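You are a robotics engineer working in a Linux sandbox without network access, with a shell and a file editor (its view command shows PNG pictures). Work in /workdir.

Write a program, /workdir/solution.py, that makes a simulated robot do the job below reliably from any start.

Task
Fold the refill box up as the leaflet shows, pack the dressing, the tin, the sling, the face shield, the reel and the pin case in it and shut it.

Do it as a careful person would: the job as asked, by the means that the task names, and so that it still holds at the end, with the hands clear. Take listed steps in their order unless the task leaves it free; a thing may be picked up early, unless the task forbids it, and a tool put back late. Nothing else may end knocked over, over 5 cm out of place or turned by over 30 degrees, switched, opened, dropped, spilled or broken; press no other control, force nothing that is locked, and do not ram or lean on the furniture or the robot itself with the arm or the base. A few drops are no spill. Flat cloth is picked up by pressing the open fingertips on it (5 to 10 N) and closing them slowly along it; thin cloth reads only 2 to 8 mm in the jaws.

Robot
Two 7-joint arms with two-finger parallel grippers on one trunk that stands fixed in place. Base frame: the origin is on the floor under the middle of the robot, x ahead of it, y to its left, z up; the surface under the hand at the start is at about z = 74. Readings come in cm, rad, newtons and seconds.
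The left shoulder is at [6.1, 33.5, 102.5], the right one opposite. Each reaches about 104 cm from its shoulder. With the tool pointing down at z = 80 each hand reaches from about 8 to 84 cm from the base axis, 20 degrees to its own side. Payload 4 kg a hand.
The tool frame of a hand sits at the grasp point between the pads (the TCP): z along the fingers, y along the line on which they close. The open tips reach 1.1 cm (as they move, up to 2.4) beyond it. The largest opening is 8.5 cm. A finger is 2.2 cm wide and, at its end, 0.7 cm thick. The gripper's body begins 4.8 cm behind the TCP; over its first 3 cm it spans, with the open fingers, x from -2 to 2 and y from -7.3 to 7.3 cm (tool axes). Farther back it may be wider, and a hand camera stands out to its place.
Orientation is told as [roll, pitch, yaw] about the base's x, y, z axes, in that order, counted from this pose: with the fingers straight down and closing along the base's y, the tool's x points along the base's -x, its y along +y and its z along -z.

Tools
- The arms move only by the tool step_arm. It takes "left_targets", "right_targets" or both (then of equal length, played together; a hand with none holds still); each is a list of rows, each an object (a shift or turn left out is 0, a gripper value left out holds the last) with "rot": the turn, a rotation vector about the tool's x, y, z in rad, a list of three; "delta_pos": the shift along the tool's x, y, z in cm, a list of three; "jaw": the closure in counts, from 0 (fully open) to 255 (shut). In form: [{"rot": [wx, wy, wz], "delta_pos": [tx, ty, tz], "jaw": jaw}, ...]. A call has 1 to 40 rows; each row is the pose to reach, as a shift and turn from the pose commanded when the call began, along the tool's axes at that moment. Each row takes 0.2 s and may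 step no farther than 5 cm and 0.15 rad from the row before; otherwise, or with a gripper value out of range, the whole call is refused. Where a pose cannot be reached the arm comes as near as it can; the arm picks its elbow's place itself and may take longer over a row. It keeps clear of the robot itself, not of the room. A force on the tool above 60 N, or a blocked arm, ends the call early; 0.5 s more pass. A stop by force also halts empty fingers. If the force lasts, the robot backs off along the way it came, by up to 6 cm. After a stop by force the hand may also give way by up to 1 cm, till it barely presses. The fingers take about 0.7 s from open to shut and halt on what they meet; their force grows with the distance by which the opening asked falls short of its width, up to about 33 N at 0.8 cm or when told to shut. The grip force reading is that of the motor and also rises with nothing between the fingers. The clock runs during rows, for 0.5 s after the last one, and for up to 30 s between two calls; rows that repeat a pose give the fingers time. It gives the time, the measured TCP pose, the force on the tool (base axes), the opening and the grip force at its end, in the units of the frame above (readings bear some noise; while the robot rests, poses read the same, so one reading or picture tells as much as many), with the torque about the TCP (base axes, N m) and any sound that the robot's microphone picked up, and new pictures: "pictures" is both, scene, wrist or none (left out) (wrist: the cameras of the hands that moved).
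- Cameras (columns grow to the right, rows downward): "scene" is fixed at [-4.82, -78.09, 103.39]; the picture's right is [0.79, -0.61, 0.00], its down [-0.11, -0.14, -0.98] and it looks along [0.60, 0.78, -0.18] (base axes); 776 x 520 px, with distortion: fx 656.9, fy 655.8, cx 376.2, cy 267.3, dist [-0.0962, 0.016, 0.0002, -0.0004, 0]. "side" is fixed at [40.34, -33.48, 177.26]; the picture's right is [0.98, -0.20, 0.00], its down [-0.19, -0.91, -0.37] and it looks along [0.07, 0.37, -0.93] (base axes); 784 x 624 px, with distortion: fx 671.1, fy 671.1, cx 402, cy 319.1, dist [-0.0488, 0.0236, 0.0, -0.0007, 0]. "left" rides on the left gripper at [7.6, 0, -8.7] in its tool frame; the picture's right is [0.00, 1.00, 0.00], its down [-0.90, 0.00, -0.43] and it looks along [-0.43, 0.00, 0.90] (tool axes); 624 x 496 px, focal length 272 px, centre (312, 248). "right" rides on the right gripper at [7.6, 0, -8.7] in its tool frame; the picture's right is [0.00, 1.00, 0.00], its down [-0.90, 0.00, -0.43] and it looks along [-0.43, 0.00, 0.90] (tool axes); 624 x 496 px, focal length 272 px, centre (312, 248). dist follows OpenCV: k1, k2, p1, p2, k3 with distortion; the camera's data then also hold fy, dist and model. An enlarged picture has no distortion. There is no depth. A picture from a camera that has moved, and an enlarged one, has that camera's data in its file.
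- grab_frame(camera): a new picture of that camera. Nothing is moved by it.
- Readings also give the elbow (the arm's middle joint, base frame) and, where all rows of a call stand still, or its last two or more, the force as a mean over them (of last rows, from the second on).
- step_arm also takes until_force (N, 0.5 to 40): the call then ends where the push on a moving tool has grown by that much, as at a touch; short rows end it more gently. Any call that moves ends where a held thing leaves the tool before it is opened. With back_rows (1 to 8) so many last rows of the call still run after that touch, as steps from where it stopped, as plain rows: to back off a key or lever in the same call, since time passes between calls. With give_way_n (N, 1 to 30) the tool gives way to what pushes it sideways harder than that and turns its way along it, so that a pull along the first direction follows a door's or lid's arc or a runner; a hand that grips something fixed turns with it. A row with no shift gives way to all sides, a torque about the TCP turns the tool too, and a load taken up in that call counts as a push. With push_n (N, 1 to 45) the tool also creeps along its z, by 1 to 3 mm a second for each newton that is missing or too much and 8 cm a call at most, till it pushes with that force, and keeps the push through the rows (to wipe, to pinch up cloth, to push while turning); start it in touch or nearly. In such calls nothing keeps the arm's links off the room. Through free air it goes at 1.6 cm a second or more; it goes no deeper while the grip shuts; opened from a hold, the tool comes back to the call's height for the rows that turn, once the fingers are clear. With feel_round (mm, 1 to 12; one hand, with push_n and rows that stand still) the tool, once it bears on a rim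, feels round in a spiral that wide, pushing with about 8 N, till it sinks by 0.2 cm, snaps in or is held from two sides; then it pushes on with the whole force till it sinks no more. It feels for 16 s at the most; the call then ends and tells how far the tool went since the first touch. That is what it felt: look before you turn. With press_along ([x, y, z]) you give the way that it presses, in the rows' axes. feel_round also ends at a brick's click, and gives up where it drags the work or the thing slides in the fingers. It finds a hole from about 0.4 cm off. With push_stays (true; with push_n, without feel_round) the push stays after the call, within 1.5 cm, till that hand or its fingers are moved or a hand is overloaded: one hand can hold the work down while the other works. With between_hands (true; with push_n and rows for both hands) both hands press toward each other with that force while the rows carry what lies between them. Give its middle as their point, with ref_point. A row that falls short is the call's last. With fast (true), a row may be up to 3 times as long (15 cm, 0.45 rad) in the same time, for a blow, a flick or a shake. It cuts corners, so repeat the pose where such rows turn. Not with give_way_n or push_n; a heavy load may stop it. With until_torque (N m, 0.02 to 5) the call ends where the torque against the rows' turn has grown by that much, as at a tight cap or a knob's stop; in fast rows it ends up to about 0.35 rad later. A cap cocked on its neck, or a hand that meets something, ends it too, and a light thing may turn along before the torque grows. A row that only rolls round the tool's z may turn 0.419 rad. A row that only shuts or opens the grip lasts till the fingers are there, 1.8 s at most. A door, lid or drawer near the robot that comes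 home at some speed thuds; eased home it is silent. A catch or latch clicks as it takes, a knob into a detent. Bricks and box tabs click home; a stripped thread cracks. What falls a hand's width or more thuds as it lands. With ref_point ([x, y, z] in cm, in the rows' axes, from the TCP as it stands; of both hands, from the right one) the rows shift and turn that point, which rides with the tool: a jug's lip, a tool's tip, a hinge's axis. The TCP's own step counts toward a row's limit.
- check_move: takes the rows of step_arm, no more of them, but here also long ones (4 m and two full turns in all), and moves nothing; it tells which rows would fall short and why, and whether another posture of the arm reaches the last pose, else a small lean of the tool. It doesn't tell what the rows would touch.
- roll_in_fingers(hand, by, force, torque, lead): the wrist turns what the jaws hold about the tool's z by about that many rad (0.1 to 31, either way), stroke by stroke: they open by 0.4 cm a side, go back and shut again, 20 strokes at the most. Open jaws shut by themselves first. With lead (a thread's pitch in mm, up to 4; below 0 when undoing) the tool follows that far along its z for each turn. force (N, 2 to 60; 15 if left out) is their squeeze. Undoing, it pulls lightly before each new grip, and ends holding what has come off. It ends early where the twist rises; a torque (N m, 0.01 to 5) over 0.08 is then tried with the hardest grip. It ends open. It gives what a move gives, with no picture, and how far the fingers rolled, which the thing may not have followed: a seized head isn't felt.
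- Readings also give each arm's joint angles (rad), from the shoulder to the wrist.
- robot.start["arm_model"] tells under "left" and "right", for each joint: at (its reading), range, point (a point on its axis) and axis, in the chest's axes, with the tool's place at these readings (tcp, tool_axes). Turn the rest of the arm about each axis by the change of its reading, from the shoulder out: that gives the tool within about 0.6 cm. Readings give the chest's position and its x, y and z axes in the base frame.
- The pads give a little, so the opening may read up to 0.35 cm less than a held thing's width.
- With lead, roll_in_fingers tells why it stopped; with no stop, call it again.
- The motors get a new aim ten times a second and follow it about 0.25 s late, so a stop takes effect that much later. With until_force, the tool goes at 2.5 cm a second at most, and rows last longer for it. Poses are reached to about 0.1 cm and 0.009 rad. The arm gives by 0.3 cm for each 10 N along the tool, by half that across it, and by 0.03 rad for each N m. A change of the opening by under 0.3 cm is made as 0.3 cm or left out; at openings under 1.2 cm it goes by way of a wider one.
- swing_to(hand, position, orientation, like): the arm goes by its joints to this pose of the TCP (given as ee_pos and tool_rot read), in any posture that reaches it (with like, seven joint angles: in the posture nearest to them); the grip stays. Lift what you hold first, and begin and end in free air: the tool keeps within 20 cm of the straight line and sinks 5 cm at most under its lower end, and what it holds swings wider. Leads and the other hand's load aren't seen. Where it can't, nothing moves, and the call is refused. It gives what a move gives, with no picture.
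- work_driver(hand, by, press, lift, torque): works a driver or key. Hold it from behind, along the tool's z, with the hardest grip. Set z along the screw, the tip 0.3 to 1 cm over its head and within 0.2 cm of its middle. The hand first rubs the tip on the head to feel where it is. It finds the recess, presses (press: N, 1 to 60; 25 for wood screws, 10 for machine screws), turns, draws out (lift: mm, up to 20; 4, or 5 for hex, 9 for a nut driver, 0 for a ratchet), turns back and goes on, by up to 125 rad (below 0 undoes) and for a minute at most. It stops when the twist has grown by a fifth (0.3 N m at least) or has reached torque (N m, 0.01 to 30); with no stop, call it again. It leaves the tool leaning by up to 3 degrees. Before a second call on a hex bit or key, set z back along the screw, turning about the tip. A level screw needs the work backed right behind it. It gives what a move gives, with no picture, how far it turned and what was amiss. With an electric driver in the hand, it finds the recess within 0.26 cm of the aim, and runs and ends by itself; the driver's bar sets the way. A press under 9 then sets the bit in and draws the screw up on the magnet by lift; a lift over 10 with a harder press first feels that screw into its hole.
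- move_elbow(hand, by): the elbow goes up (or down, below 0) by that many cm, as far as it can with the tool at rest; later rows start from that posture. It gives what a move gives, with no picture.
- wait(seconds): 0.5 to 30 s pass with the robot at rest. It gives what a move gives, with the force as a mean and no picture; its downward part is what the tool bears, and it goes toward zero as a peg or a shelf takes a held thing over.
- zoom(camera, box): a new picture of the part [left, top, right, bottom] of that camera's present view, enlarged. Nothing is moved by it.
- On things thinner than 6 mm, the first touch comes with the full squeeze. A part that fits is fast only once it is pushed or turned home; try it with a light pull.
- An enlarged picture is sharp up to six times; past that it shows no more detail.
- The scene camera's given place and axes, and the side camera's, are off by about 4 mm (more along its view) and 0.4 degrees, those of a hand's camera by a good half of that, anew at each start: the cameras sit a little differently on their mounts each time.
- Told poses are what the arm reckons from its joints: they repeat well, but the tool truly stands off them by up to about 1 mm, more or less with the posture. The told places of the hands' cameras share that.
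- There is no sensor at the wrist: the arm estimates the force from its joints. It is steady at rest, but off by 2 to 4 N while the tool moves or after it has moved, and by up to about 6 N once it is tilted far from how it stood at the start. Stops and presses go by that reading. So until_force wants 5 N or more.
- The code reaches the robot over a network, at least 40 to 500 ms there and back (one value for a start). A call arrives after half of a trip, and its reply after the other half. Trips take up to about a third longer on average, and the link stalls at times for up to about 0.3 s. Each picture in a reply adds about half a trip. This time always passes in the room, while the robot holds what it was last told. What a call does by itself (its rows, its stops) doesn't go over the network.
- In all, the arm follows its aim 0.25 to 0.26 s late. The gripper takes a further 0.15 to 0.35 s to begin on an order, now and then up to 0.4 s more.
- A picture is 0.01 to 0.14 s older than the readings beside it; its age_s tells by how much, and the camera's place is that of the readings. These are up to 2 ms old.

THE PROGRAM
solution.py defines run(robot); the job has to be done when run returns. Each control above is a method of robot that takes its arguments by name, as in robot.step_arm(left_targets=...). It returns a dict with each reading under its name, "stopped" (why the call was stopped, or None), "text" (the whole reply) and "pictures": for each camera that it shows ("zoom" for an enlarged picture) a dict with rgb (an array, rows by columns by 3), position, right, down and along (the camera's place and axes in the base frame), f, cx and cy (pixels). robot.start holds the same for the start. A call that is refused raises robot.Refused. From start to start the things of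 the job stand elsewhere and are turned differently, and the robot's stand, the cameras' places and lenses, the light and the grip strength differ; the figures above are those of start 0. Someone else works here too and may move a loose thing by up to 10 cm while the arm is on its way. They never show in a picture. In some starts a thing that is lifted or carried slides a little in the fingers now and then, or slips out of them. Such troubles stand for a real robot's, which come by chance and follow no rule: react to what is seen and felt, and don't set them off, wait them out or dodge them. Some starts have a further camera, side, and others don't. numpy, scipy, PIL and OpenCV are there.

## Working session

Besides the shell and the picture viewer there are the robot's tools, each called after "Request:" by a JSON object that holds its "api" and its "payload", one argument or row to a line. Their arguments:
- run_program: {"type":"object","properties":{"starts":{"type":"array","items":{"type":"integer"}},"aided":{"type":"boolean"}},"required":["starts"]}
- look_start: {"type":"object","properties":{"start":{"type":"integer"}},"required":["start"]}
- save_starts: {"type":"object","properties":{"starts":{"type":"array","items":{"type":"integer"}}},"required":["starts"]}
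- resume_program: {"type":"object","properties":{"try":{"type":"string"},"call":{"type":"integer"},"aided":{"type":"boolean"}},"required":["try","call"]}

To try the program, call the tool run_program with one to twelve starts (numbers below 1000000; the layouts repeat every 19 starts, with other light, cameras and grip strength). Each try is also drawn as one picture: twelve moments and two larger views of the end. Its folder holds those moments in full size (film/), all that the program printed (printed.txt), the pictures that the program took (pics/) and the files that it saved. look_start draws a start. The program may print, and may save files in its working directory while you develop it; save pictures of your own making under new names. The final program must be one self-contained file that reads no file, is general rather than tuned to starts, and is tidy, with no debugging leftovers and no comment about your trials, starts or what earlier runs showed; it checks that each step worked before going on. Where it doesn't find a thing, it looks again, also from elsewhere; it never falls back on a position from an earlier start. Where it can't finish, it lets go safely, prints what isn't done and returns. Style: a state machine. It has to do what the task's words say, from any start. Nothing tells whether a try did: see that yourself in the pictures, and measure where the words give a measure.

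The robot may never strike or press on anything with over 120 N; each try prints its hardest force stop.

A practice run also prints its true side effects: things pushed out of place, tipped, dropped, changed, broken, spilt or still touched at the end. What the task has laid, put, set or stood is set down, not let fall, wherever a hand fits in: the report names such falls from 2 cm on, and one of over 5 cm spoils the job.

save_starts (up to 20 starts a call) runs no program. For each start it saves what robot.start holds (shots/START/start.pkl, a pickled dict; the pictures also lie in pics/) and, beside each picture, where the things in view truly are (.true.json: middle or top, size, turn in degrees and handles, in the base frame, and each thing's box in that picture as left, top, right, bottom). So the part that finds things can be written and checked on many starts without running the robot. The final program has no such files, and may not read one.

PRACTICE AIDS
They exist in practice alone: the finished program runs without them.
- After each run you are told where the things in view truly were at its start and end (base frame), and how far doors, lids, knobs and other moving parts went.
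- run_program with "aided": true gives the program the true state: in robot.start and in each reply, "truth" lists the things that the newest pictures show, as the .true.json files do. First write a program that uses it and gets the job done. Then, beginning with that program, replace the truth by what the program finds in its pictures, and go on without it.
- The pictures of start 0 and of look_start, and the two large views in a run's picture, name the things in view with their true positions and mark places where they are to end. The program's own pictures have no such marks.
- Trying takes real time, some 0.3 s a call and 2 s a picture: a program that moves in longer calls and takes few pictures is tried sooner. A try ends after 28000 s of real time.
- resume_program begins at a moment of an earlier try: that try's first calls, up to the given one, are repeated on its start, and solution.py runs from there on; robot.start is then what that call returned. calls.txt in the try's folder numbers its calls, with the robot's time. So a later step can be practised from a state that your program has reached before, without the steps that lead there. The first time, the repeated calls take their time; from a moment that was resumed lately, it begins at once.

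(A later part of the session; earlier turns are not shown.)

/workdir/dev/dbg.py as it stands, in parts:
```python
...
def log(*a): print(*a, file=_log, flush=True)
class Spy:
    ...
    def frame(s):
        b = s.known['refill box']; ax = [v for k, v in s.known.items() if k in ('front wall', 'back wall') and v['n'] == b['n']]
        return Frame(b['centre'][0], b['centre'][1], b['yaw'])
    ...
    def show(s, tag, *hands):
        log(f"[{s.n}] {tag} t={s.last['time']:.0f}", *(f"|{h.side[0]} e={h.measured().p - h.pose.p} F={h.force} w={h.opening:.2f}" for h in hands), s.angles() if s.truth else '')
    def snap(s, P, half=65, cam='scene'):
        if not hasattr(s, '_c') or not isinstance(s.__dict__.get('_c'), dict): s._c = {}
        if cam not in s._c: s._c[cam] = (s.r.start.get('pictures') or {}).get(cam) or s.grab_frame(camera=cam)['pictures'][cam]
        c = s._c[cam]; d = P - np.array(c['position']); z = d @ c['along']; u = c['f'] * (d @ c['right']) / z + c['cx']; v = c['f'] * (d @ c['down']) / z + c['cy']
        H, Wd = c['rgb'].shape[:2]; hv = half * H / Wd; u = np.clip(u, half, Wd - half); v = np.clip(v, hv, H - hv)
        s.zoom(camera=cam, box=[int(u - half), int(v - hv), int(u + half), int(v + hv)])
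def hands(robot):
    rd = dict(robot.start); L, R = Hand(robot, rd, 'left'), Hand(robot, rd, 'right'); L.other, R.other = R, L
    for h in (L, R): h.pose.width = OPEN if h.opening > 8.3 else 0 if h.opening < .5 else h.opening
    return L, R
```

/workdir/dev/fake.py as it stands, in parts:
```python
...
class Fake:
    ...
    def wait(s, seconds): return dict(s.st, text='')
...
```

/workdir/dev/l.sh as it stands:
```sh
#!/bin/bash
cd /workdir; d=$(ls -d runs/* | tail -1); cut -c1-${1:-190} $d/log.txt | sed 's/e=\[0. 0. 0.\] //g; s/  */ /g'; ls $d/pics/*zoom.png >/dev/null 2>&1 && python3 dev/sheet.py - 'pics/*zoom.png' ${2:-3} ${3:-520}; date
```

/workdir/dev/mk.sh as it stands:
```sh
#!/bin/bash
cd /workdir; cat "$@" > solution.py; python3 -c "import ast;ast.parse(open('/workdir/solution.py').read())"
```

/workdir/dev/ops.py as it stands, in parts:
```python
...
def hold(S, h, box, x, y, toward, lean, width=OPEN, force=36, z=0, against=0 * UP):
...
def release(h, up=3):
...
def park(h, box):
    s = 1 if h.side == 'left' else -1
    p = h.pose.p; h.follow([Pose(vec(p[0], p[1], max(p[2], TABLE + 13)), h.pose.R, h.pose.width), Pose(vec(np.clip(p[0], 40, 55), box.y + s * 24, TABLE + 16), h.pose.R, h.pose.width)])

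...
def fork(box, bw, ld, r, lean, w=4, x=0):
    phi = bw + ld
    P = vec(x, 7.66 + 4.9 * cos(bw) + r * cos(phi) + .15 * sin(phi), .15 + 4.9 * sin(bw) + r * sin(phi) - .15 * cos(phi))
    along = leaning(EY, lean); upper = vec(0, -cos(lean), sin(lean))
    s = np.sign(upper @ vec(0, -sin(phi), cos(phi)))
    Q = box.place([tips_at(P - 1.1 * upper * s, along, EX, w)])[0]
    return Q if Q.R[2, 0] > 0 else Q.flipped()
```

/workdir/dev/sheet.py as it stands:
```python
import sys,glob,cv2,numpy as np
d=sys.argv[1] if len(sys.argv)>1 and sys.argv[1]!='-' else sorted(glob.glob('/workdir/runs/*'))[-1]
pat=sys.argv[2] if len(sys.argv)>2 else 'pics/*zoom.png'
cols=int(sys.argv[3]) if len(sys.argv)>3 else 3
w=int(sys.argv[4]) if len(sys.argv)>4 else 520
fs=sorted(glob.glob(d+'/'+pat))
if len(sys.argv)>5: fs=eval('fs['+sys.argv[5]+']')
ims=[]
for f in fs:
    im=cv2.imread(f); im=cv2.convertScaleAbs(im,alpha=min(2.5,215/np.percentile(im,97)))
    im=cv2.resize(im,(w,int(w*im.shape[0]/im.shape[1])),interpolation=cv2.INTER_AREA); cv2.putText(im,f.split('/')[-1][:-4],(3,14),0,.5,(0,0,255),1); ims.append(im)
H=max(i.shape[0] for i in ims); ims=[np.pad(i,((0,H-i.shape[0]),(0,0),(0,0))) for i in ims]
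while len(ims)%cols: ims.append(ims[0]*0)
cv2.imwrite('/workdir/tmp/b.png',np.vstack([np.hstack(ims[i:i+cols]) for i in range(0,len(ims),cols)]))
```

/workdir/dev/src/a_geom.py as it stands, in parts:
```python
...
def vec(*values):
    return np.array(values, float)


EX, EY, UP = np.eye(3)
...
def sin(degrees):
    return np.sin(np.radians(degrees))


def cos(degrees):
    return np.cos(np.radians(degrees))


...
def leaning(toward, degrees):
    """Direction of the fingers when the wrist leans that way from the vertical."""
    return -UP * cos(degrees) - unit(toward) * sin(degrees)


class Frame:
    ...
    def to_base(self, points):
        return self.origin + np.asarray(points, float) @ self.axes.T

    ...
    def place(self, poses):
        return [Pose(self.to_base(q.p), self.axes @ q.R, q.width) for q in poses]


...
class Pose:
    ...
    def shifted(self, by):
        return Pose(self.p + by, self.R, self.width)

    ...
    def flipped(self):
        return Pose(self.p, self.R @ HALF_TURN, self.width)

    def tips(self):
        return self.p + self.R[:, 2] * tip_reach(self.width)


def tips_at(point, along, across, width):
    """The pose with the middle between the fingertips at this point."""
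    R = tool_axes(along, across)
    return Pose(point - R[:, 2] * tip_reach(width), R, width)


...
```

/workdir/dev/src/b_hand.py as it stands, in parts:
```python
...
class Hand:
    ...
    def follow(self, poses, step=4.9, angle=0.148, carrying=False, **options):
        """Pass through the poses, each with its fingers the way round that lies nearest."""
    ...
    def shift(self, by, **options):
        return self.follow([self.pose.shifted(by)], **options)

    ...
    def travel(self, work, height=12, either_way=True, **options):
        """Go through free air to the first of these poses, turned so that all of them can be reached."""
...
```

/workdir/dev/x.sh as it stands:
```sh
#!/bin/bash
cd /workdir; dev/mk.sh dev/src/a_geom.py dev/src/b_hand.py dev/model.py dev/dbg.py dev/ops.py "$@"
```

View /workdir/tmp/b.png

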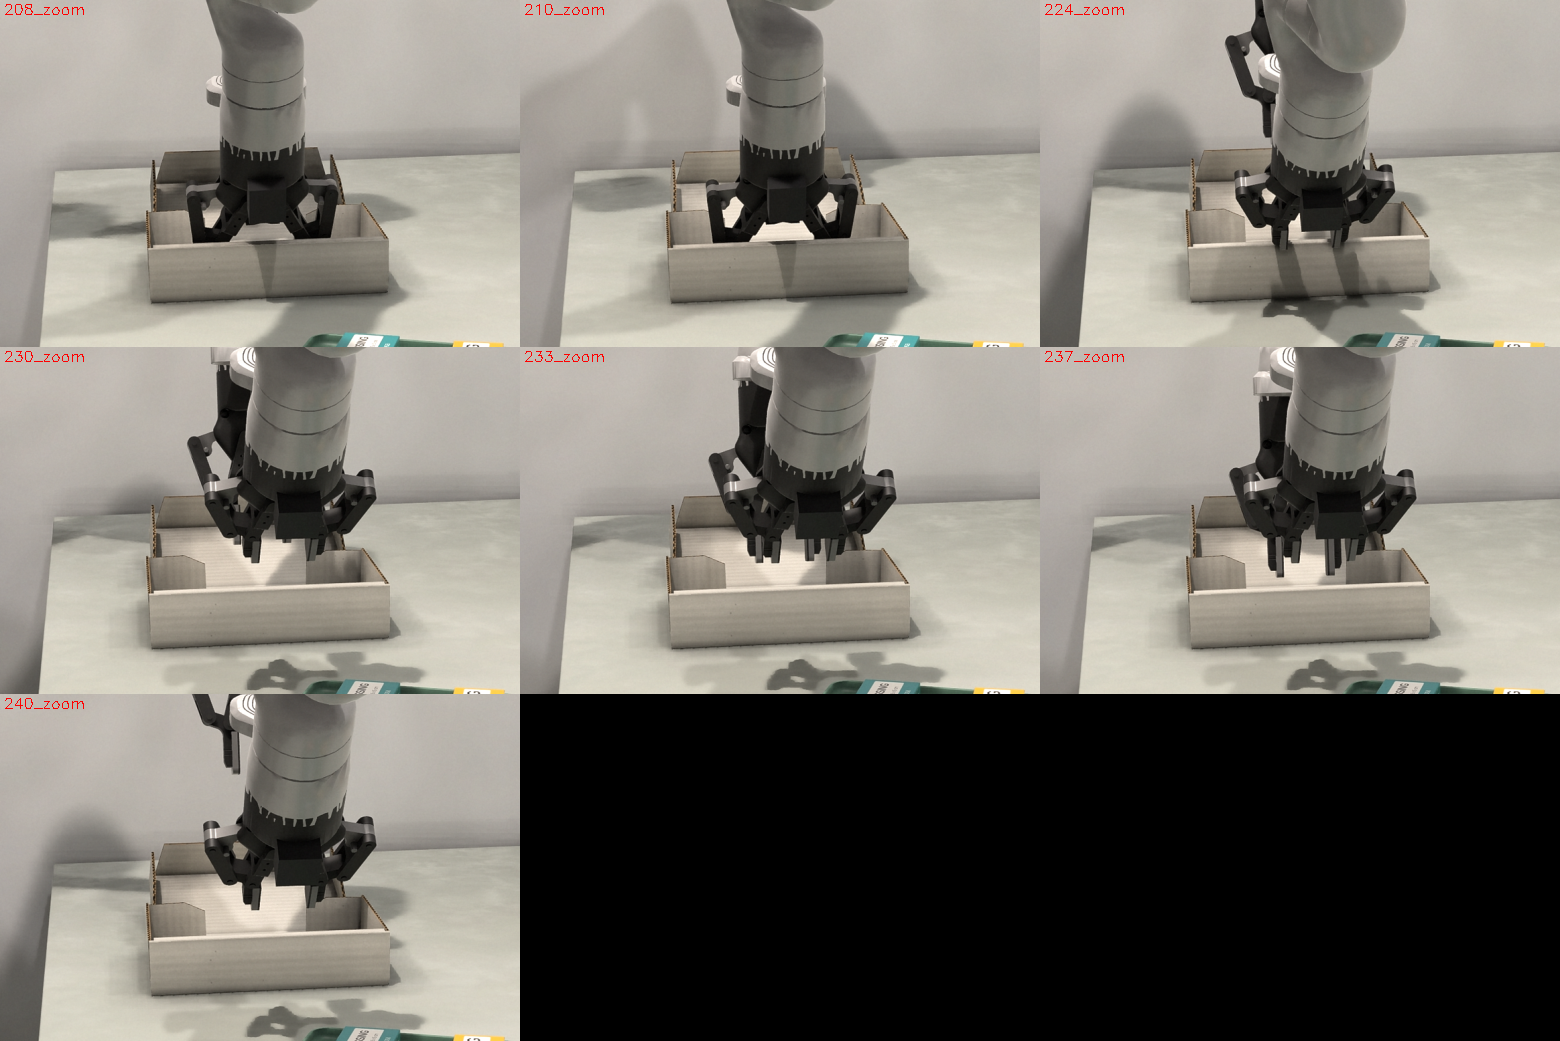

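```bash
cd /workdir && cat > dev/e17.py <<'EOF'
def run(robot):
    S = Spy(robot); L, R = hands(S); box = S.frame()
    R.rest = R.pose; R.zero = vec(0, 0, 1.5); R.point = R.pose.tips()
    sn = lambda: S.snap(box.to_base(vec(0, 6, 8)), 120)
    release(R); R.shift(5 * UP)
    hold(S, R, S.frame(), 0, -7.2, vec(0, -1, 0), 45, width=4, force=12, z=5.0); box = S.frame()
    def G(phi, lean, w):
        along = leaning(-EY, lean)
        return box.place([tips_at(vec(0, 7.66 + 19.2 * cos(phi), .15 + 19.2 * sin(phi)) - 1.5 * along, along, EY, w)])[0]
    P = [G(0, 5, 4).shifted(5 * UP), G(0, 5, 4), G(0, 5, 0)] + [G(p, 5 + p * .7, 0) for p in range(10, 71, 10)]
    L.travel(P); S.show('above room=%.1f' % L.planned, L)
    L.follow([P[1], P[2], P[2], P[2], P[2], P[2]], step=2); S.show('pinch', L)
    for q in P[3:]: L.follow([q], step=1.5, carrying=True); S.show(' g', L)
    sn()
    L.follow([G(p, 5 + p * .7, 0) for p in (60, 50, 40, 32)], step=2); S.show(' down', L)
    L.follow([G(32, 27, 4)] * 3); L.shift(-7 * L.pose.R[:, 2]); S.show(' off', L); sn()
    bw, ld = S.known['back wall']['now'], S.known['lid']['now']; log(bw, ld)
    Fk = lambda y, z, lean: (lambda Q: Q if Q.R[2, 0] > 0 else Q.flipped())(box.place([tips_at(vec(0, y, z), leaning(EY, lean), EX, 4)])[0])
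    P = [Fk(27.5, 7.5, 12), Fk(24.5, 8, 12), Fk(20, 12, 12), Fk(15, 14.5, 12), Fk(9, 15, 12), Fk(4, 14.5, 12), Fk(1.2, 12.6, 12)]
    L.travel(P, height=22, either_way=False); S.show('behind', L)
    for q in P[1:]: L.follow([q], step=2); S.show(' p', L)
    sn(); release(R, 1); R.shift(vec(0, -8, 4))
    for ld in (62, 68, 73, 78, 83, 88, 91):
        L.follow([fork(box, 90, ld, 9.5, 12)], step=1); S.show(' ld%d' % ld, L)
        if ld in (73, 83, 91): sn()
    L.shift(vec(0, 0, 2), step=.5); S.show('up2', L); L.shift(vec(0, 0, 12)); S.show('free', L); sn()
    S.wait(seconds=5); L.shift(UP); S.show('later', L)
EOF
dev/x.sh dev/e17.py
```

```text
(no output)
```

Request:
{"api": "resume_program", "payload": {
  "try": "028_start10",
  "call": 152,
  "aided": true
}}

```text
start 10: the program ran to its end; ended at 394 s after 45 calls; force stops 0; side effects: none; picture: runs/032_start10/film.png
truly, at the start (base frame, cm): refill box middle [51.7, 18.5, 74.1], turned -1.0 degrees; dressing middle [55.0, -10.3, 75.3], turned 68.0 degrees; refill box inside top [51.7, 18.7, 74.3], turned -1.0 degrees; tin middle [51.2, -18.8, 75.3], turned 61.0 degrees; sling middle [62.9, -13.7, 75.4], turned 71.0 degrees; face shield middle [70.8, -17.2, 75.3], turned 63.0 degrees; reel middle [59.1, -22.3, 75.2], turned 64.0 degrees; pin case middle [66.9, -25.8, 75.2], turned 67.0 degrees; refill box left front ear middle [38.5, 8.4, 74.1], turned to -0.0 degrees (shut 90.0, open 0.0); refill tray middle [61.0, -18.0, 74.6], turned 66.0 degrees; refill box front wall middle [51.6, 8.4, 74.1], turned to -0.0 degrees (shut 90.0, open 0.0); refill box left side middle [38.6, 18.7, 74.1], turned to 0.0 degrees (shut 90.0, open 0.0); refill box wall top middle [51.6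, 5.6, 74.1], turned to -0.0 degrees (shut 90.0, open 0.0); refill box inner wall middle [51.5, 2.9, 74.1], turned to -0.0 degrees (shut 90.0, open 0.0); refill box left back ear middle [38.8, 28.7, 74.1], turned to 0.0 degrees (shut 90.0, open 0.0); refill box back wall middle [51.9, 28.6, 74.1], turned to -0.0 degrees (shut 90.0, open 0.0)
truly, at the end (base frame, cm): refill box middle [51.1, 19.5, 74.1], turned -3.0 degrees; dressing middle [55.0, -10.3, 75.3], turned 68.0 degrees; refill box inside top [51.1, 19.6, 74.3], turned -3.0 degrees; tin middle [51.2, -18.8, 75.3], turned 61.0 degrees; sling middle [62.9, -13.7, 75.4], turned 71.0 degrees; face shield middle [70.8, -17.2, 75.3], turned 63.0 degrees; reel middle [59.1, -22.3, 75.2], turned 64.0 degrees; pin case middle [66.9, -25.8, 75.2], turned 67.0 degrees; refill box wall top middle [50.8, 12.1, 79.1], turned to 81.9 degrees (shut 90.0, open 0.0); refill box front wall middle [50.7, 11.8, 76.6], turned to 89.5 degrees (shut 90.0, open 0.0); refill box inner wall middle [50.8, 12.5, 76.7], turned to 97.2 degrees (shut 90.0, open 0.0); refill box left front ear middle [43.0, 12.5, 76.7], turned to 89.9 degrees (shut 90.0, open 0.0); refill box right side middle [61.8, 18.9, 76.6], turned to 88.8 degrees (shut 90.0, open 0.0); refill box left side middle [40.4, 20.0, 76.6], turned to 88.7 degrees (shut 90.0, open 0.0); refill box left back ear middle [43.5, 27.3, 76.7], turned to 88.3 degrees (shut 90.0, open 0.0); refill box right back ear middle [59.4, 26.5, 76.7], turned to 88.1 degrees (shut 90.0, open 0.0)
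truly, parts that move: refill box left front ear turns from 90 (shut) to 0 (open) degrees: -0 at the start, -0 to 90.8 on the way, 89.9 at the end; refill box front wall turns from 90 (shut) to 0 (open) degrees: -0 at the start, -0 to 90.5 on the way, 89.5 at the end; refill box left side turns from 90 (shut) to 0 (open) degrees: 0 at the start, 0 to 88.8 on the way, 88.7 at the end; refill box wall top turns from 90 (shut) to 0 (open) degrees: -0 at the start, -0 to 81.9 on the way, 81.9 at the end; refill box inner wall turns from 90 (shut) to 0 (open) degrees: -0 at the start, -0 to 97.3 on the way, 97.2 at the end; refill box left back ear turns from 90 (shut) to 0 (open) degrees: 0 at the start, 0 to 88.4 on the way, 88.3 at the end; refill box back wall turns from 90 (shut) to 0 (open) degrees: -0 at the start, -0 to 19.6 on the way, 19.6 at the end; refill box right side turns from 90 (shut) to 0 (open) degrees: 88.7 at the start, 88.7 to 88.8 on the way, 88.8 at the end
```

```bash
cd /workdir && dev/l.sh 230 3 520 | sed 's/FW=90 IW=97//; s/RS=89?* WT=82//; s/LS=89?* //'
```

```text
 release [ 4.1 6.8 17.2] [0. 0. 0.]
 released [ 0.19 0.2 -0.44]
[3] hold: room=20.5 q=[-0.08 1.09 -0.94 1.7 0.31 0.26 0.92] t=325 |r e=[0.03 0.06 0.17] F=[0. 0.6 1. ] w=4.00  LBE=88? LFE=90 LLW=95 LF=95 RBE=88?  box=[50.9, 18.8, 74.1],-2,0
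[4] touch [ 0.04 -7.13 5.79] t=327 |r F=[ 0.3 -1. 1.6] w=4.00  LBE=88? LFE=90 LLW=95 LF=95 RBE=88?  box=[50.9, 18.8, 74.1],-2,0
[5] bear [-0.16 -0.18 -0.97] t=329 |r F=[-0.6 -3.5 12.5] w=4.04  LBE=88? LFE=90 LLW=95 LF=95 RBE=88?  box=[50.9, 18.8, 74.1],-2,0
[6] above room=6.7 t=332 |l e=[-0.04 -0.02 -0.05] F=[ 0.5 -0.9 0.5] w=3.96  LBE=88? LFE=90 LLW=95 LF=95 RBE=88? RLW=95  box=[50.9, 18.8, 74.1],-2,0
[7] pinch t=335 |l e=[-0.04 0.01 0.03] F=[1.2 0.8 1. ] w=0.28  LBE=88? LFE=90 LLW=95 LF=95 RBE=88? RLW=95  box=[50.9, 18.9, 74.1],-2,0
[8] g t=337 |l e=[-0.03 0.04 0.02] F=[ 0.5 1.2 -0.8] w=0.32  LBE=88? LFE=90 LLW=95 L=5 LF=91 RBE=88? RLW=95  box=[50.9, 18.9, 74.2],-2,0
[9] g t=338 |l e=[-0.06 -0.01 0.04] F=[ 0.2 0.4 -0.3] w=0.32  LBE=88? LFE=90 LLW=95 L=11 LF=86 RBE=88? RLW=95  box=[50.9, 18.9, 74.2],-2,0
[10] g t=340 |l e=[-0.02 -0.01 0.01] F=[ 0.5 1.9 -0.7] w=0.28  LBE=88? LFE=90 LLW=95 L=14 LF=83 RBE=88? RLW=95  box=[50.9, 18.9, 74.2],-2,0
[11] g t=341 |l e=[-0.11 -0.03 0.01] F=[0.6 0.8 0. ] w=0.32  LBE=88? LFE=90 LLW=95 L=14 LF=80 RBE=88? RLW=95  box=[50.9, 18.9, 74.2],-2,0
[12] g t=343 |l e=[-0.04 -0.08 0.02] F=[2.2 0.9 0.6] w=0.28  LBE=88? LFE=90 LLW=95 L=14 LF=76 RBE=88? RLW=95  box=[50.9, 18.9, 74.1],-2,0
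[13] g t=344 |l e=[-0.06 -0.08 0.04] F=[1.7 0.1 0.7] w=0.28  LBE=88? LFE=90 LLW=95 L=13 LF=74 RBE=88? RLW=95  box=[50.9, 19.0, 74.1],-2,0
[14] g t=345 |l e=[-0.06 -0.04 0. ] F=[ 2.1 -0.4 -0.7] w=0.28  LBE=88? LFE=90 LLW=95 L=12 LF=71 RBE=88? RLW=95  box=[50.9, 19.0, 74.1],-2,0
[17] down t=349 |l e=[0.01 0.08 0.06] F=[0.4 1.9 1.9] w=0.28  LBE=88? LFE=90 LLW=95 L=2 LF=85 RBE=88? RLW=95  box=[50.9, 19.0, 74.1],-2,0
[19] off t=352 |l e=[-0.06 -0.05 0.04] F=[ 1.4 -1.2 -0.6] w=4.00  LBE=88? LFE=90 LLW=95? LF=85 RBE=88? RLW=95?  box=[50.9, 19.0, 74.1],-2,0
0.0 -0.2
[21] behind t=361 |l e=[ 0.02 -0.05 0.08] F=[-2.1 0.1 0.4] w=4.00  LBE=88? LFE=91 LLW=95 LF=85 RBE=88? RLW=95  box=[50.9, 19.0, 74.1],-2,0
[22] p t=362 |l e=[-0.02 -0.04 0.04] F=[-1.6 1.4 0.2] w=4.00  LBE=88? LFE=91 LLW=95 LF=129 RBE=88? RLW=95  box=[51.0, 18.9, 74.1],-3,0
[23] p t=364 |l e=[-0.07 0.06 -0. ] F=[-1.2 -0.5 0.8] w=4.00  LBE=88? LFE=91 LLW=95 L=-1 LF=95 RBE=88? RLW=95  box=[51.0, 18.9, 74.1],-3,0
[24] p t=366 |l e=[-0.01 0. 0.03] F=[-1.2 -0.1 -0.5] w=4.00  LBE=88? LFE=91 LLW=95? L=-1 LF=95 RBE=88? RLW=95?  box=[51.0, 18.9, 74.1],-3,0
[25] p t=368 |l e=[-0.01 0.01 -0.02] F=[-0.2 -0.1 0.4] w=4.00 BW=20  LBE=88? LFE=91 LLW=95? L=-1 LF=95? RBE=88? RLW=95?  box=[51.0, 19.0, 74.1],-3,0
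[26] p t=369 |l e=[-0.03 0.03 -0.07] F=[-0.9 -0.4 0.1] w=4.00 BW=20?  LBE=88 LFE=91 LLW=95? L=-1? LF=95? RBE=88 RLW=95?  box=[51.0, 19.0, 74.1],-3,0
[27] p t=370 |l e=[-0.04 -0.03 -0.05] F=[-2.6 0.2 1.2] w=4.00 BW=20?  LBE=88 LFE=91 LLW=95? L=-1? LF=95? RBE=88 RLW=95?  box=[51.0, 19.0, 74.1],-3,0
 release [ 0.5 -4.4 12.8] [ 0.02 -0.37 -0.63]
 released [ 0.1 0.14 -0.21]
[31] ld62 t=375 |l e=[-0. 0.02 0.01] F=[-1.8 -0.6 0.1] w=4.00 BW=20?  LBE=88 LFE=90 LLW=95? L=-1? LF=95? RBE=88 RLW=95?  box=[51.1, 19.5, 74.1],-3,0
[32] ld68 t=376 |l e=[ 0. 0.05 -0.08] F=[-1.5 -1. 0.3] w=4.00 BW=20?  LBE=88 LFE=90 LLW=95? L=-1? LF=95? RBE=88 RLW=95?  box=[51.1, 19.5, 74.1],-3,0
[33] ld73 t=377 |l e=[-0.01 0.03 -0.02] F=[-1.7 -0.1 -0.1] w=4.00 BW=20?  LBE=88 LFE=90 LLW=95? L=-1? LF=95? RBE=88 RLW=95?  box=[51.1, 19.5, 74.1],-3,0
[35] ld78 t=379 |l e=[ 0.01 0.06 -0.1 ] F=[-1.7 0.2 0.3] w=4.00 BW=20?  LBE=88 LFE=90 LLW=95? L=-1? LF=95? RBE=88 RLW=95?  box=[51.1, 19.5, 74.1],-3,0
[36] ld83 t=380 |l e=[-0.06 0.07 -0.01] F=[-1.9 0.3 0.8] w=4.00 BW=20?  LBE=88 LFE=90 LLW=95? L=-1? LF=95? RBE=88 RLW=95?  box=[51.1, 19.5, 74.1],-3,0
[38] ld88 t=381 |l e=[-0.05 0.02 -0.12] F=[-0.9 -0.3 0.6] w=4.00 BW=20?  LBE=88 LFE=90 LLW=95? L=-1? LF=95? RBE=88 RLW=95?  box=[51.1, 19.5, 74.1],-3,0
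[39] ld91 t=382 |l e=[-0.08 0.05 -0.04] F=[-1.1 -0.8 0.9] w=4.00 BW=20?  LBE=88 LFE=90 LLW=95? L=-1? LF=95? RBE=88 RLW=95?  box=[51.1, 19.5, 74.1],-3,0
[41] up2 t=385 |l e=[-0.03 0.02 -0.04] F=[-2. -0.3 -1.6] w=4.00 BW=20?  LBE=88 LFE=90 LLW=95? L=-1? LF=95? RBE=88 RLW=95?  box=[51.1, 19.5, 74.1],-3,0
[42] free t=386 |l e=[-0.06 0.05 -0.02] F=[-1.7 0. -0.5] w=4.00 BW=20?  LBE=88 LFE=90 LLW=95? L=-1? LF=95? RBE=88 RLW=95?  box=[51.1, 19.5, 74.1],-3,0
[45] later t=394 |l e=[-0.08 0.08 -0.08] F=[-1.9 -1.2 -0.6] w=4.00 BW=20?  LBE=88 LFE=90 LLW=95? L=-1? LF=95? RBE=88 RLW=95?  box=[51.1, 19.5, 74.1],-3,0
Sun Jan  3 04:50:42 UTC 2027
```

View /workdir/tmp/b.png

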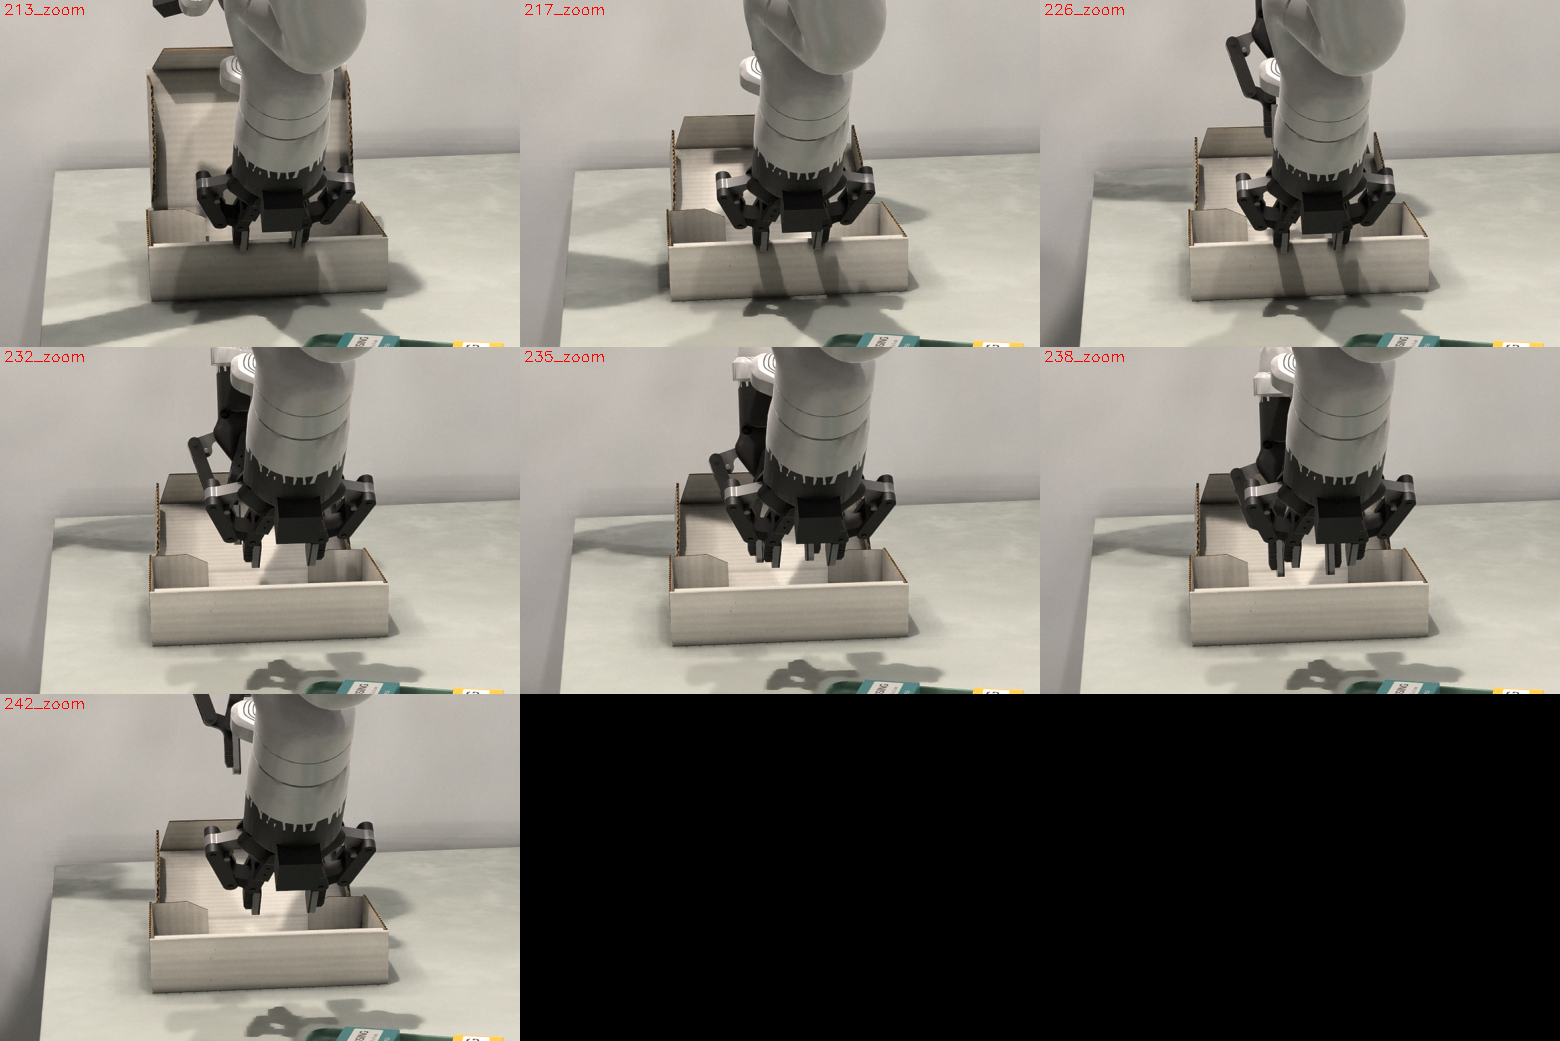

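```bash
cd /workdir && cat > dev/e18.py <<'EOF'
def run(robot):
    S = Spy(robot); L, R = hands(S); box = S.frame()
    R.rest = R.pose; R.zero = vec(0, 0, 1.5); R.point = R.pose.tips()
    sn = lambda: S.snap(box.to_base(vec(0, 3, 8)), 110)
    Fk = lambda y, z, lean: (lambda Q: Q if Q.R[2, 0] > 0 else Q.flipped())(box.place([tips_at(vec(0, y, z), leaning(EY, lean), EX, 4)])[0])
    co = lambda bw, ld: Fk(7.66 + 4.9 * cos(bw) + 14.45 * cos(bw + ld) + .6, 4.9 * sin(bw) + 14.45 * sin(bw + ld) - 2.2, 12)
    L.follow([Fk(28.5, 7.5, 12), Fk(28.5, 4, 12), Fk(25.5, 4.2, 12)], step=2); S.show('behind', L)
    for a in ((20, 10), (30, 14), (45, 14), (60, 14)): L.follow([co(*a)], step=2); S.show(' p', L)
    for a in ((75, 14, 12), (88, 16, 11.5), (88, 30, 11), (86, 45, 10.5)): L.follow([fork(box, *a, 12)], step=2); S.show(' p', L)
    sn(); release(R, 1); R.shift(vec(0, -12, 6)); park(R, box)
    for bw, ld in ((84, 60), (82, 72), (82, 78), (82, 84), (84, 88), (88, 89), (91, 89.5)):
        L.follow([fork(box, bw, ld, 10.5, 12)], step=1); S.show(' bw%d ld%d' % (bw, ld), L)
        if ld in (72, 84, 89.5): sn()
    L.shift(vec(0, 0, 2), step=.5); S.show('up2', L); L.shift(vec(0, 0, 12)); S.show('free', L); sn()
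    S.wait(seconds=5); L.shift(UP); S.show('later', L)
EOF
dev/x.sh dev/e18.py
```

```text
(no output)
```

Request:
{"api": "resume_program", "payload": {
  "try": "032_start10",
  "call": 173,
  "aided": true
}}

```text
start 10: the program ran to its end; ended at 402 s after 29 calls; force stops 0; side effects: none; picture: runs/033_start10/film.png
truly, at the start (base frame, cm): refill box middle [51.7, 18.5, 74.1], turned -1.0 degrees; dressing middle [55.0, -10.3, 75.3], turned 68.0 degrees; refill box inside top [51.7, 18.7, 74.3], turned -1.0 degrees; tin middle [51.2, -18.8, 75.3], turned 61.0 degrees; sling middle [62.9, -13.7, 75.4], turned 71.0 degrees; face shield middle [70.8, -17.2, 75.3], turned 63.0 degrees; reel middle [59.1, -22.3, 75.2], turned 64.0 degrees; pin case middle [66.9, -25.8, 75.2], turned 67.0 degrees; refill box left front ear middle [38.5, 8.4, 74.1], turned to -0.0 degrees (shut 90.0, open 0.0); refill tray middle [61.0, -18.0, 74.6], turned 66.0 degrees; refill box front wall middle [51.6, 8.4, 74.1], turned to -0.0 degrees (shut 90.0, open 0.0); refill box left side middle [38.6, 18.7, 74.1], turned to 0.0 degrees (shut 90.0, open 0.0); refill box wall top middle [51.6, 5.6, 74.1], turned to -0.0 degrees (shut 90.0, open 0.0); refill box inner wall middle [51.5, 2.9, 74.1], turned to -0.0 degrees (shut 90.0, open 0.0); refill box left back ear middle [38.8, 28.7, 74.1], turned to 0.0 degrees (shut 90.0, open 0.0); refill box back wall middle [51.9, 28.6, 74.1], turned to -0.0 degrees (shut 90.0, open 0.0)
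truly, at the end (base frame, cm): refill box middle [50.8, 13.3, 74.1], turned -2.0 degrees; dressing middle [55.0, -10.3, 75.3], turned 68.0 degrees; refill box inside top [50.8, 13.4, 74.3], turned -2.0 degrees; tin middle [51.2, -18.8, 75.3], turned 61.0 degrees; sling middle [62.9, -13.7, 75.4], turned 71.0 degrees; face shield middle [70.8, -17.2, 75.3], turned 63.0 degrees; reel middle [59.1, -22.3, 75.2], turned 64.0 degrees; pin case middle [66.9, -25.8, 75.2], turned 67.0 degrees; refill box lid flap middle [51.0, 20.9, 92.5], turned to 74.1 degrees (shut 90.0, open 0.0); refill box lid middle [51.1, 23.5, 85.0], turned to 45.2 degrees (shut 90.0, open 0.0); refill box wall top middle [50.6, 5.9, 79.1], turned to 81.9 degrees (shut 90.0, open 0.0); refill box left lid wing middle [41.0, 21.9, 85.2], turned to 94.9 degrees (shut 90.0, open 0.0); refill box right lid wing middle [61.1, 21.3, 85.2], turned to 95.2 degrees (shut 90.0, open 0.0); refill box front wall middle [50.6, 5.6, 76.6], turned to 89.5 degrees (shut 90.0, open 0.0); refill box inner wall middle [50.6, 6.3, 76.7], turned to 97.2 degrees (shut 90.0, open 0.0); refill box left front ear middle [42.8, 6.2, 76.7], turned to 89.6 degrees (shut 90.0, open 0.0)
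truly, parts that move: refill box left front ear turns from 90 (shut) to 0 (open) degrees: -0 at the start, -0 to 90.7 on the way, 89.6 at the end; refill box front wall turns from 90 (shut) to 0 (open) degrees: -0 at the start, -0 to 90.3 on the way, 89.5 at the end; refill box left side turns from 90 (shut) to 0 (open) degrees: 0 at the start, 0 to 88.8 on the way, 88.8 at the end; refill box wall top turns from 90 (shut) to 0 (open) degrees: -0 at the start, -0 to 81.9 on the way, 81.9 at the end; refill box inner wall turns from 90 (shut) to 0 (open) degrees: -0 at the start, -0 to 97.3 on the way, 97.2 at the end; refill box left back ear turns from 90 (shut) to 0 (open) degrees: 0 at the start, 0 to 90.1 on the way, 90.1 at the end; refill box back wall turns from 90 (shut) to 0 (open) degrees: -0 at the start, -0 to 90.5 on the way, 89.5 at the end; refill box right side turns from 90 (shut) to 0 (open) degrees: 88.7 at the start, 88.7 to 88.8 on the way, 88.8 at the end
```

```bash
cd /workdir && dev/l.sh 230 3 520 | sed 's/FW=90 IW=97//; s/RS=89?* WT=82//; s/LS=89?* //'
```

```text
[1] behind t=362 |l e=[-0.04 0.1 -0. ] F=[-1.6 2.9 0.4] w=4.00  LFE=91 LLW=95 LF=85 RLW=95 WT=82 box=[50.9, 19.0, 74.1],-2,0
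[2] p t=364 |l e=[-0.06 0.03 0.01] F=[-1.9 -0.8 0.5] w=4.00  LFE=91 LLW=95 LF=85 RLW=95 WT=82 box=[50.9, 19.0, 74.1],-2,0
[3] p t=365 |l e=[-0.06 0.03 0.03] F=[-2.3 -0.3 -0.9] w=4.00  LFE=91 LLW=95 L=3 LF=85 RLW=95 WT=82 box=[50.9, 19.0, 74.1],-2,0
[4] p t=367 |l e=[-0.1 -0.05 0.04] F=[-0.5 0.3 -1. ] w=4.00  LFE=91 LLW=95 L=6 LF=85 RLW=95 WT=82 box=[50.9, 19.0, 74.2],-2,0
[5] p t=369 |l e=[-0.04 0.13 0.03] F=[-1.7 0.2 -1.1] w=4.00  LFE=91 LLW=95 L=9 LF=85 RLW=95 WT=82 box=[50.9, 19.0, 74.2],-2,0
[6] p t=370 |l e=[0. 0.11 0.01] F=[-2.8 0.8 0.4] w=4.00  LFE=91 LLW=95 L=9 LF=85 RLW=95 WT=82 box=[50.9, 19.0, 74.2],-2,0
[7] p t=372 |l e=[-0.02 0.12 -0. ] F=[-1.4 0.9 0.2] w=4.00  LFE=91 LLW=95 L=12 LF=85 RLW=95 WT=82 box=[50.9, 19.0, 74.2],-2,0
[8] p t=373 |l e=[0.03 0.11 0.02] F=[-0.6 0.8 1.2] w=4.00  LFE=91 LLW=95 L=26 LF=85 RLW=95 WT=82 box=[50.9, 19.0, 74.1],-2,0
[9] p t=374 |l e=[-0.03 0.13 0.03] F=[-0.6 1.3 2.4] w=4.00  LFE=91 LLW=95 L=38 LF=85 RLW=95 WT=82 box=[50.9, 19.0, 74.1],-2,0
 release [-0.2 -3.6 11.8] [ 0.01 0.02 -0.02]
 released [ 0.04 0.12 -0.17]
[15] bw84 ld60 t=381 |l e=[0.02 0.1 0.01] F=[-0.7 -0.1 2.3] w=4.00 BW=90  LBE=90? LFE=90? LLW=95 L=50 LF=85 RBE=90? RLW=95 WT=82 box=[50.9, 18.6, 74.1],-2,0
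[16] bw82 ld72 t=382 |l e=[-0.06 0.09 0.04] F=[-1.4 -0.5 2.3] w=4.00 BW=90  LBE=90? LFE=90? LLW=95 L=60 LF=85 RBE=90? RLW=95 WT=82 box=[50.9, 18.6, 74.1],-2,0
[18] bw82 ld78 t=384 |l e=[0.02 0.1 0.02] F=[-1. 0.1 2. ] w=4.00 BW=90  LBE=90? LFE=90? LLW=95 L=67 LF=85 RBE=90? RLW=95 WT=82 box=[50.9, 18.5, 74.1],-2,0
[19] bw82 ld84 t=385 |l e=[-0.04 0.13 0.09] F=[-0.4 0.8 2.9] w=4.00 BW=90  LBE=90? LFE=90? LLW=95 L=73 LF=85 RBE=90? RLW=95 WT=82 box=[50.8, 18.5, 74.1],-2,0
[21] bw84 ld88 t=387 |l e=[0.15 0.26 0.64] F=[-1.5 3.9 12.6] w=4.08 BW=90 FW=89 IW=97 LBE=90? LFE=90? LLW=95 L=73 LF=85 RBE=90? RLW=95 WT=82 box=[50.9, 16.1, 74.1],-2,0
[22] bw88 ld89 t=388 |l e=[-0.04 0. 0.19] F=[-1.5 -1.4 5.1] w=4.00 BW=90  LBE=90? LFE=90? LLW=95 L=82 LF=60 RBE=90? RLW=95 WT=82 box=[50.9, 14.8, 74.1],-3,0
[23] bw91 ld89 t=389 |l e=[0.01 0.19 0.52] F=[-3.2 3. 12.1] w=4.08 BW=90  LBE=90? LFE=90? LLW=95 L=85 LF=45 RBE=90? RLW=95 WT=82 box=[50.9, 14.7, 74.1],-3,0
[25] up2 t=391 |l e=[0.02 0.06 0.03] F=[-2.1 -0.8 -0.8] w=4.00 BW=90  LBE=90? LFE=90? LLW=95 L=73 LF=74 RBE=90? RLW=95 WT=82 box=[50.9, 14.2, 74.1],-3,0
[26] free t=394 |l e=[0. 0. 0.07] F=[-1. -0.6 -0.6] w=4.00 BW=90?  LBE=90? LFE=90 LLW=95 L=45 LF=74 RBE=90? RLW=95 WT=82 box=[50.8, 13.3, 74.1],-2,0
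[29] later t=402 |l e=[-0.03 0.01 0.02] F=[-0.9 -1. -1.1] w=4.00 BW=90?  LBE=90? LFE=90 LLW=95 L=45 LF=74 RBE=90? RLW=95 WT=82 box=[50.8, 13.3, 74.1],-2,0
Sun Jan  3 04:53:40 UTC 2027
```

View /workdir/tmp/b.png

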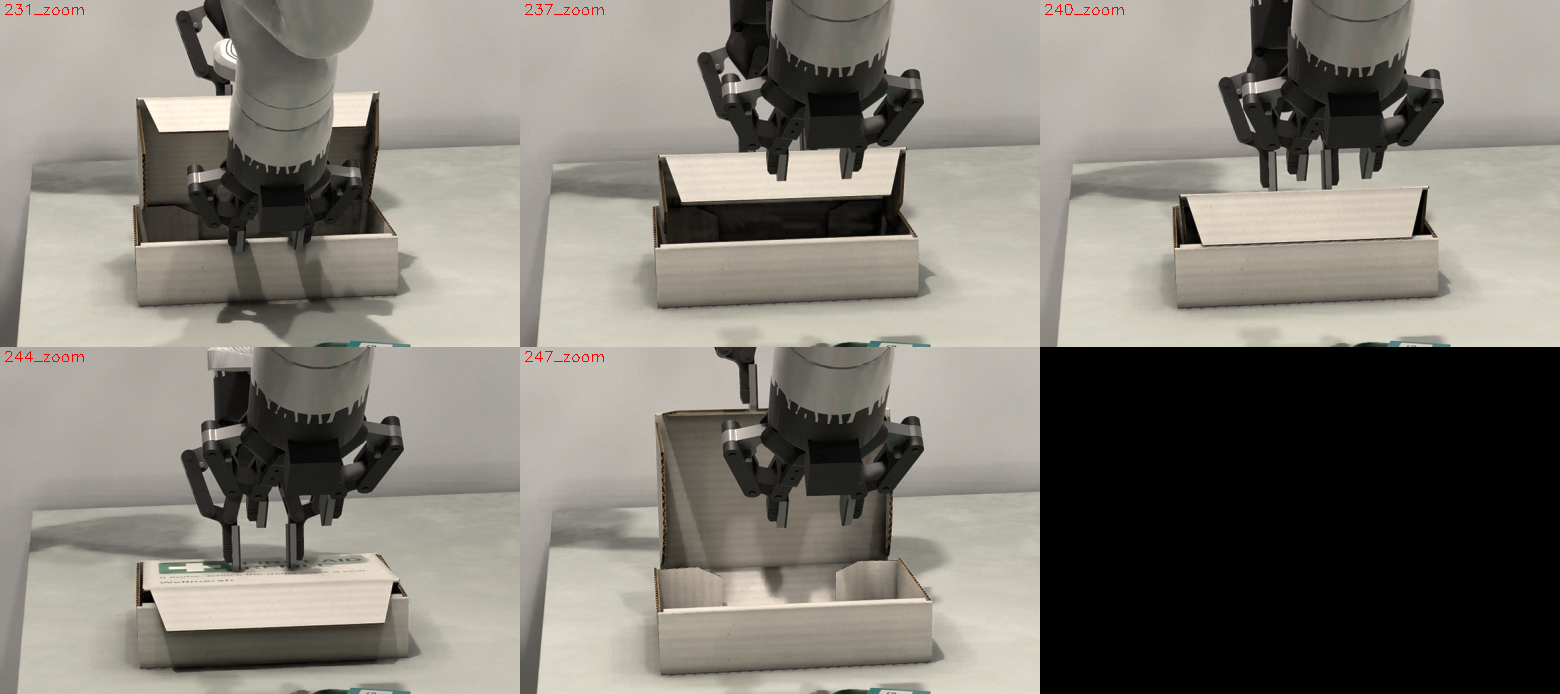

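```bash
cd /workdir && cat > dev/e19.py <<'EOF'
def run(robot):
    S = Spy(robot); L, R = hands(S); box = S.frame()
    sn = lambda: S.snap(box.to_base(vec(0, -2, 6)), 90)
    def T(y, z, lean=25):
        Q = box.place([tips_at(vec(0, y - 1.1 * cos(lean), z - 1.1 * sin(lean)), leaning(-EY, lean), EX, 4)])[0]
        return Q if Q.R[2, 0] > 0 else Q.flipped()
    L.follow([fork(box, 90, 60, 8.5, 20)], step=1); S.show(' ld60', L)
    R.travel([T(-10.5, 6.7), T(-6.1, 6.7)], either_way=False); S.show('R room=%.1f' % R.planned, R)
    L.follow([fork(box, 90, 71, 8.5, 20)], step=1); S.show(' ld71', L)
    R.follow([T(-6.1, 6.7)], step=1); S.show(' tuck', R); sn()
    L.follow([fork(box, 90, 79, 8.5, 20)], step=.5); S.show(' ld79', L); sn()
    R.follow([T(-10.5, 7), T(-18, 14)]); S.show(' away', R)
    for ld in (84, 88, 90, 92, 94):
        L.follow([fork(box, 90, ld, 8.5, 20)], step=.5); S.show(' ld%d' % ld, L)
    sn()
    L.shift(vec(0, 0, 2), step=.5); S.show('up2', L); L.shift(vec(0, 0, 12)); S.show('free', L); sn()
    S.wait(seconds=5); L.shift(UP); S.show('later', L)
EOF
dev/x.sh dev/e19.py
```

```text
(no output)
```

Request:
{"api": "resume_program", "payload": {
  "try": "033_start10",
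  "call": 188,
  "aided": true
}}

```text
start 10: the program crashed; ended at 383 s after 1 calls; force stops 0; side effects: rf lid is still touched; picture: runs/034_start10/film.png
truly, at the start (base frame, cm): refill box middle [51.7, 18.5, 74.1], turned -1.0 degrees; dressing middle [55.0, -10.3, 75.3], turned 68.0 degrees; refill box inside top [51.7, 18.7, 74.3], turned -1.0 degrees; tin middle [51.2, -18.8, 75.3], turned 61.0 degrees; sling middle [62.9, -13.7, 75.4], turned 71.0 degrees; face shield middle [70.8, -17.2, 75.3], turned 63.0 degrees; reel middle [59.1, -22.3, 75.2], turned 64.0 degrees; pin case middle [66.9, -25.8, 75.2], turned 67.0 degrees; refill box left front ear middle [38.5, 8.4, 74.1], turned to -0.0 degrees (shut 90.0, open 0.0); refill tray middle [61.0, -18.0, 74.6], turned 66.0 degrees; refill box front wall middle [51.6, 8.4, 74.1], turned to -0.0 degrees (shut 90.0, open 0.0); refill box left side middle [38.6, 18.7, 74.1], turned to 0.0 degrees (shut 90.0, open 0.0); refill box wall top middle [51.6, 5.6, 74.1], turned to -0.0 degrees (shut 90.0, open 0.0); refill box inner wall middle [51.5, 2.9, 74.1], turned to -0.0 degrees (shut 90.0, open 0.0); refill box left back ear middle [38.8, 28.7, 74.1], turned to 0.0 degrees (shut 90.0, open 0.0); refill box back wall middle [51.9, 28.6, 74.1], turned to -0.0 degrees (shut 90.0, open 0.0)
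truly, at the end (base frame, cm): refill box middle [50.9, 18.3, 74.1], turned -2.0 degrees; dressing middle [55.0, -10.3, 75.3], turned 68.0 degrees; refill box inside top [50.9, 18.4, 74.3], turned -2.0 degrees; tin middle [51.2, -18.8, 75.3], turned 61.0 degrees; sling middle [62.9, -13.7, 75.4], turned 71.0 degrees; face shield middle [70.8, -17.2, 75.3], turned 63.0 degrees; reel middle [59.1, -22.3, 75.2], turned 64.0 degrees; pin case middle [66.9, -25.8, 75.2], turned 67.0 degrees; refill box lid middle [51.0, 19.8, 82.9], turned to 57.3 degrees (shut 90.0, open 0.0); refill box lid flap middle [50.7, 12.6, 85.1], turned to 85.4 degrees (shut 90.0, open 0.0); refill box back wall middle [51.2, 25.9, 76.6], turned to 90.5 degrees (shut 90.0, open 0.0); refill box right lid wing middle [60.9, 18.2, 81.5], turned to 95.3 degrees (shut 90.0, open 0.0); refill box left lid wing middle [40.9, 18.9, 81.5], turned to 94.9 degrees (shut 90.0, open 0.0); refill box wall top middle [50.6, 10.9, 79.1], turned to 81.8 degrees (shut 90.0, open 0.0); refill box right back ear middle [59.1, 25.3, 76.7], turned to 90.1 degrees (shut 90.0, open 0.0); refill box left back ear middle [43.3, 25.9, 76.7], turned to 90.1 degrees (shut 90.0, open 0.0)
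truly, parts that move: refill box left front ear turns from 90 (shut) to 0 (open) degrees: -0 at the start, -0 to -0 on the way, -0 at the end; refill box front wall turns from 90 (shut) to 0 (open) degrees: -0 at the start, -0 to 90.3 on the way, 89.5 at the end; refill box left side turns from 90 (shut) to 0 (open) degrees: 0 at the start, 0 to 88.8 on the way, 88.8 at the end; refill box wall top turns from 90 (shut) to 0 (open) degrees: -0 at the start, -0 to 81.8 on the way, 81.8 at the end; refill box inner wall turns from 90 (shut) to 0 (open) degrees: -0 at the start, -0 to 97.3 on the way, 97.3 at the end; refill box left back ear turns from 90 (shut) to 0 (open) degrees: 0 at the start, 0 to 90.1 on the way, 90.1 at the end; refill box back wall turns from 90 (shut) to 0 (open) degrees: -0 at the start, -0 to 90.5 on the way, 90.5 at the end; refill box lid flap turns from 90 (shut) to 0 (open) degrees: 85.4 at the start, 85.4 to 85.4 on the way, 85.4 at the end
Traceback (most recent call last):
  File "solution.py", line 478, in run
    R.travel([T(-10.5, 6.7), T(-6.1, 6.7)], either_way=False); S.show('R room=%.1f' % R.planned, R)
    ~~~~~~~~^^^^^^^^^^^^^^^^^^^^^^^^^^^^^^^^^^^^^^^^^^^^^^^^^
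  File "solution.py", line 307, in travel
    raise Trouble(f'no free way for the {self.side} hand')
<run_path>.Trouble: no free way for the right hand
```

```bash
cd /workdir && dev/l.sh 230 3 520 | sed 's/FW=90 IW=97//; s/RS=89?* WT=82//; s/LS=89?* //'
```

```text
[1] ld60 t=383 |l e=[0.02 0.03 0.06] F=[-2.7 0.1 1.2] w=4.00 BW=90 FW=90? IW=97? LBE=90 LLW=95 L=57 LF=85 RBE=90 RLW=95 WT=82 box=[50.9, 18.3, 74.1],-2,0
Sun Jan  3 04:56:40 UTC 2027
```

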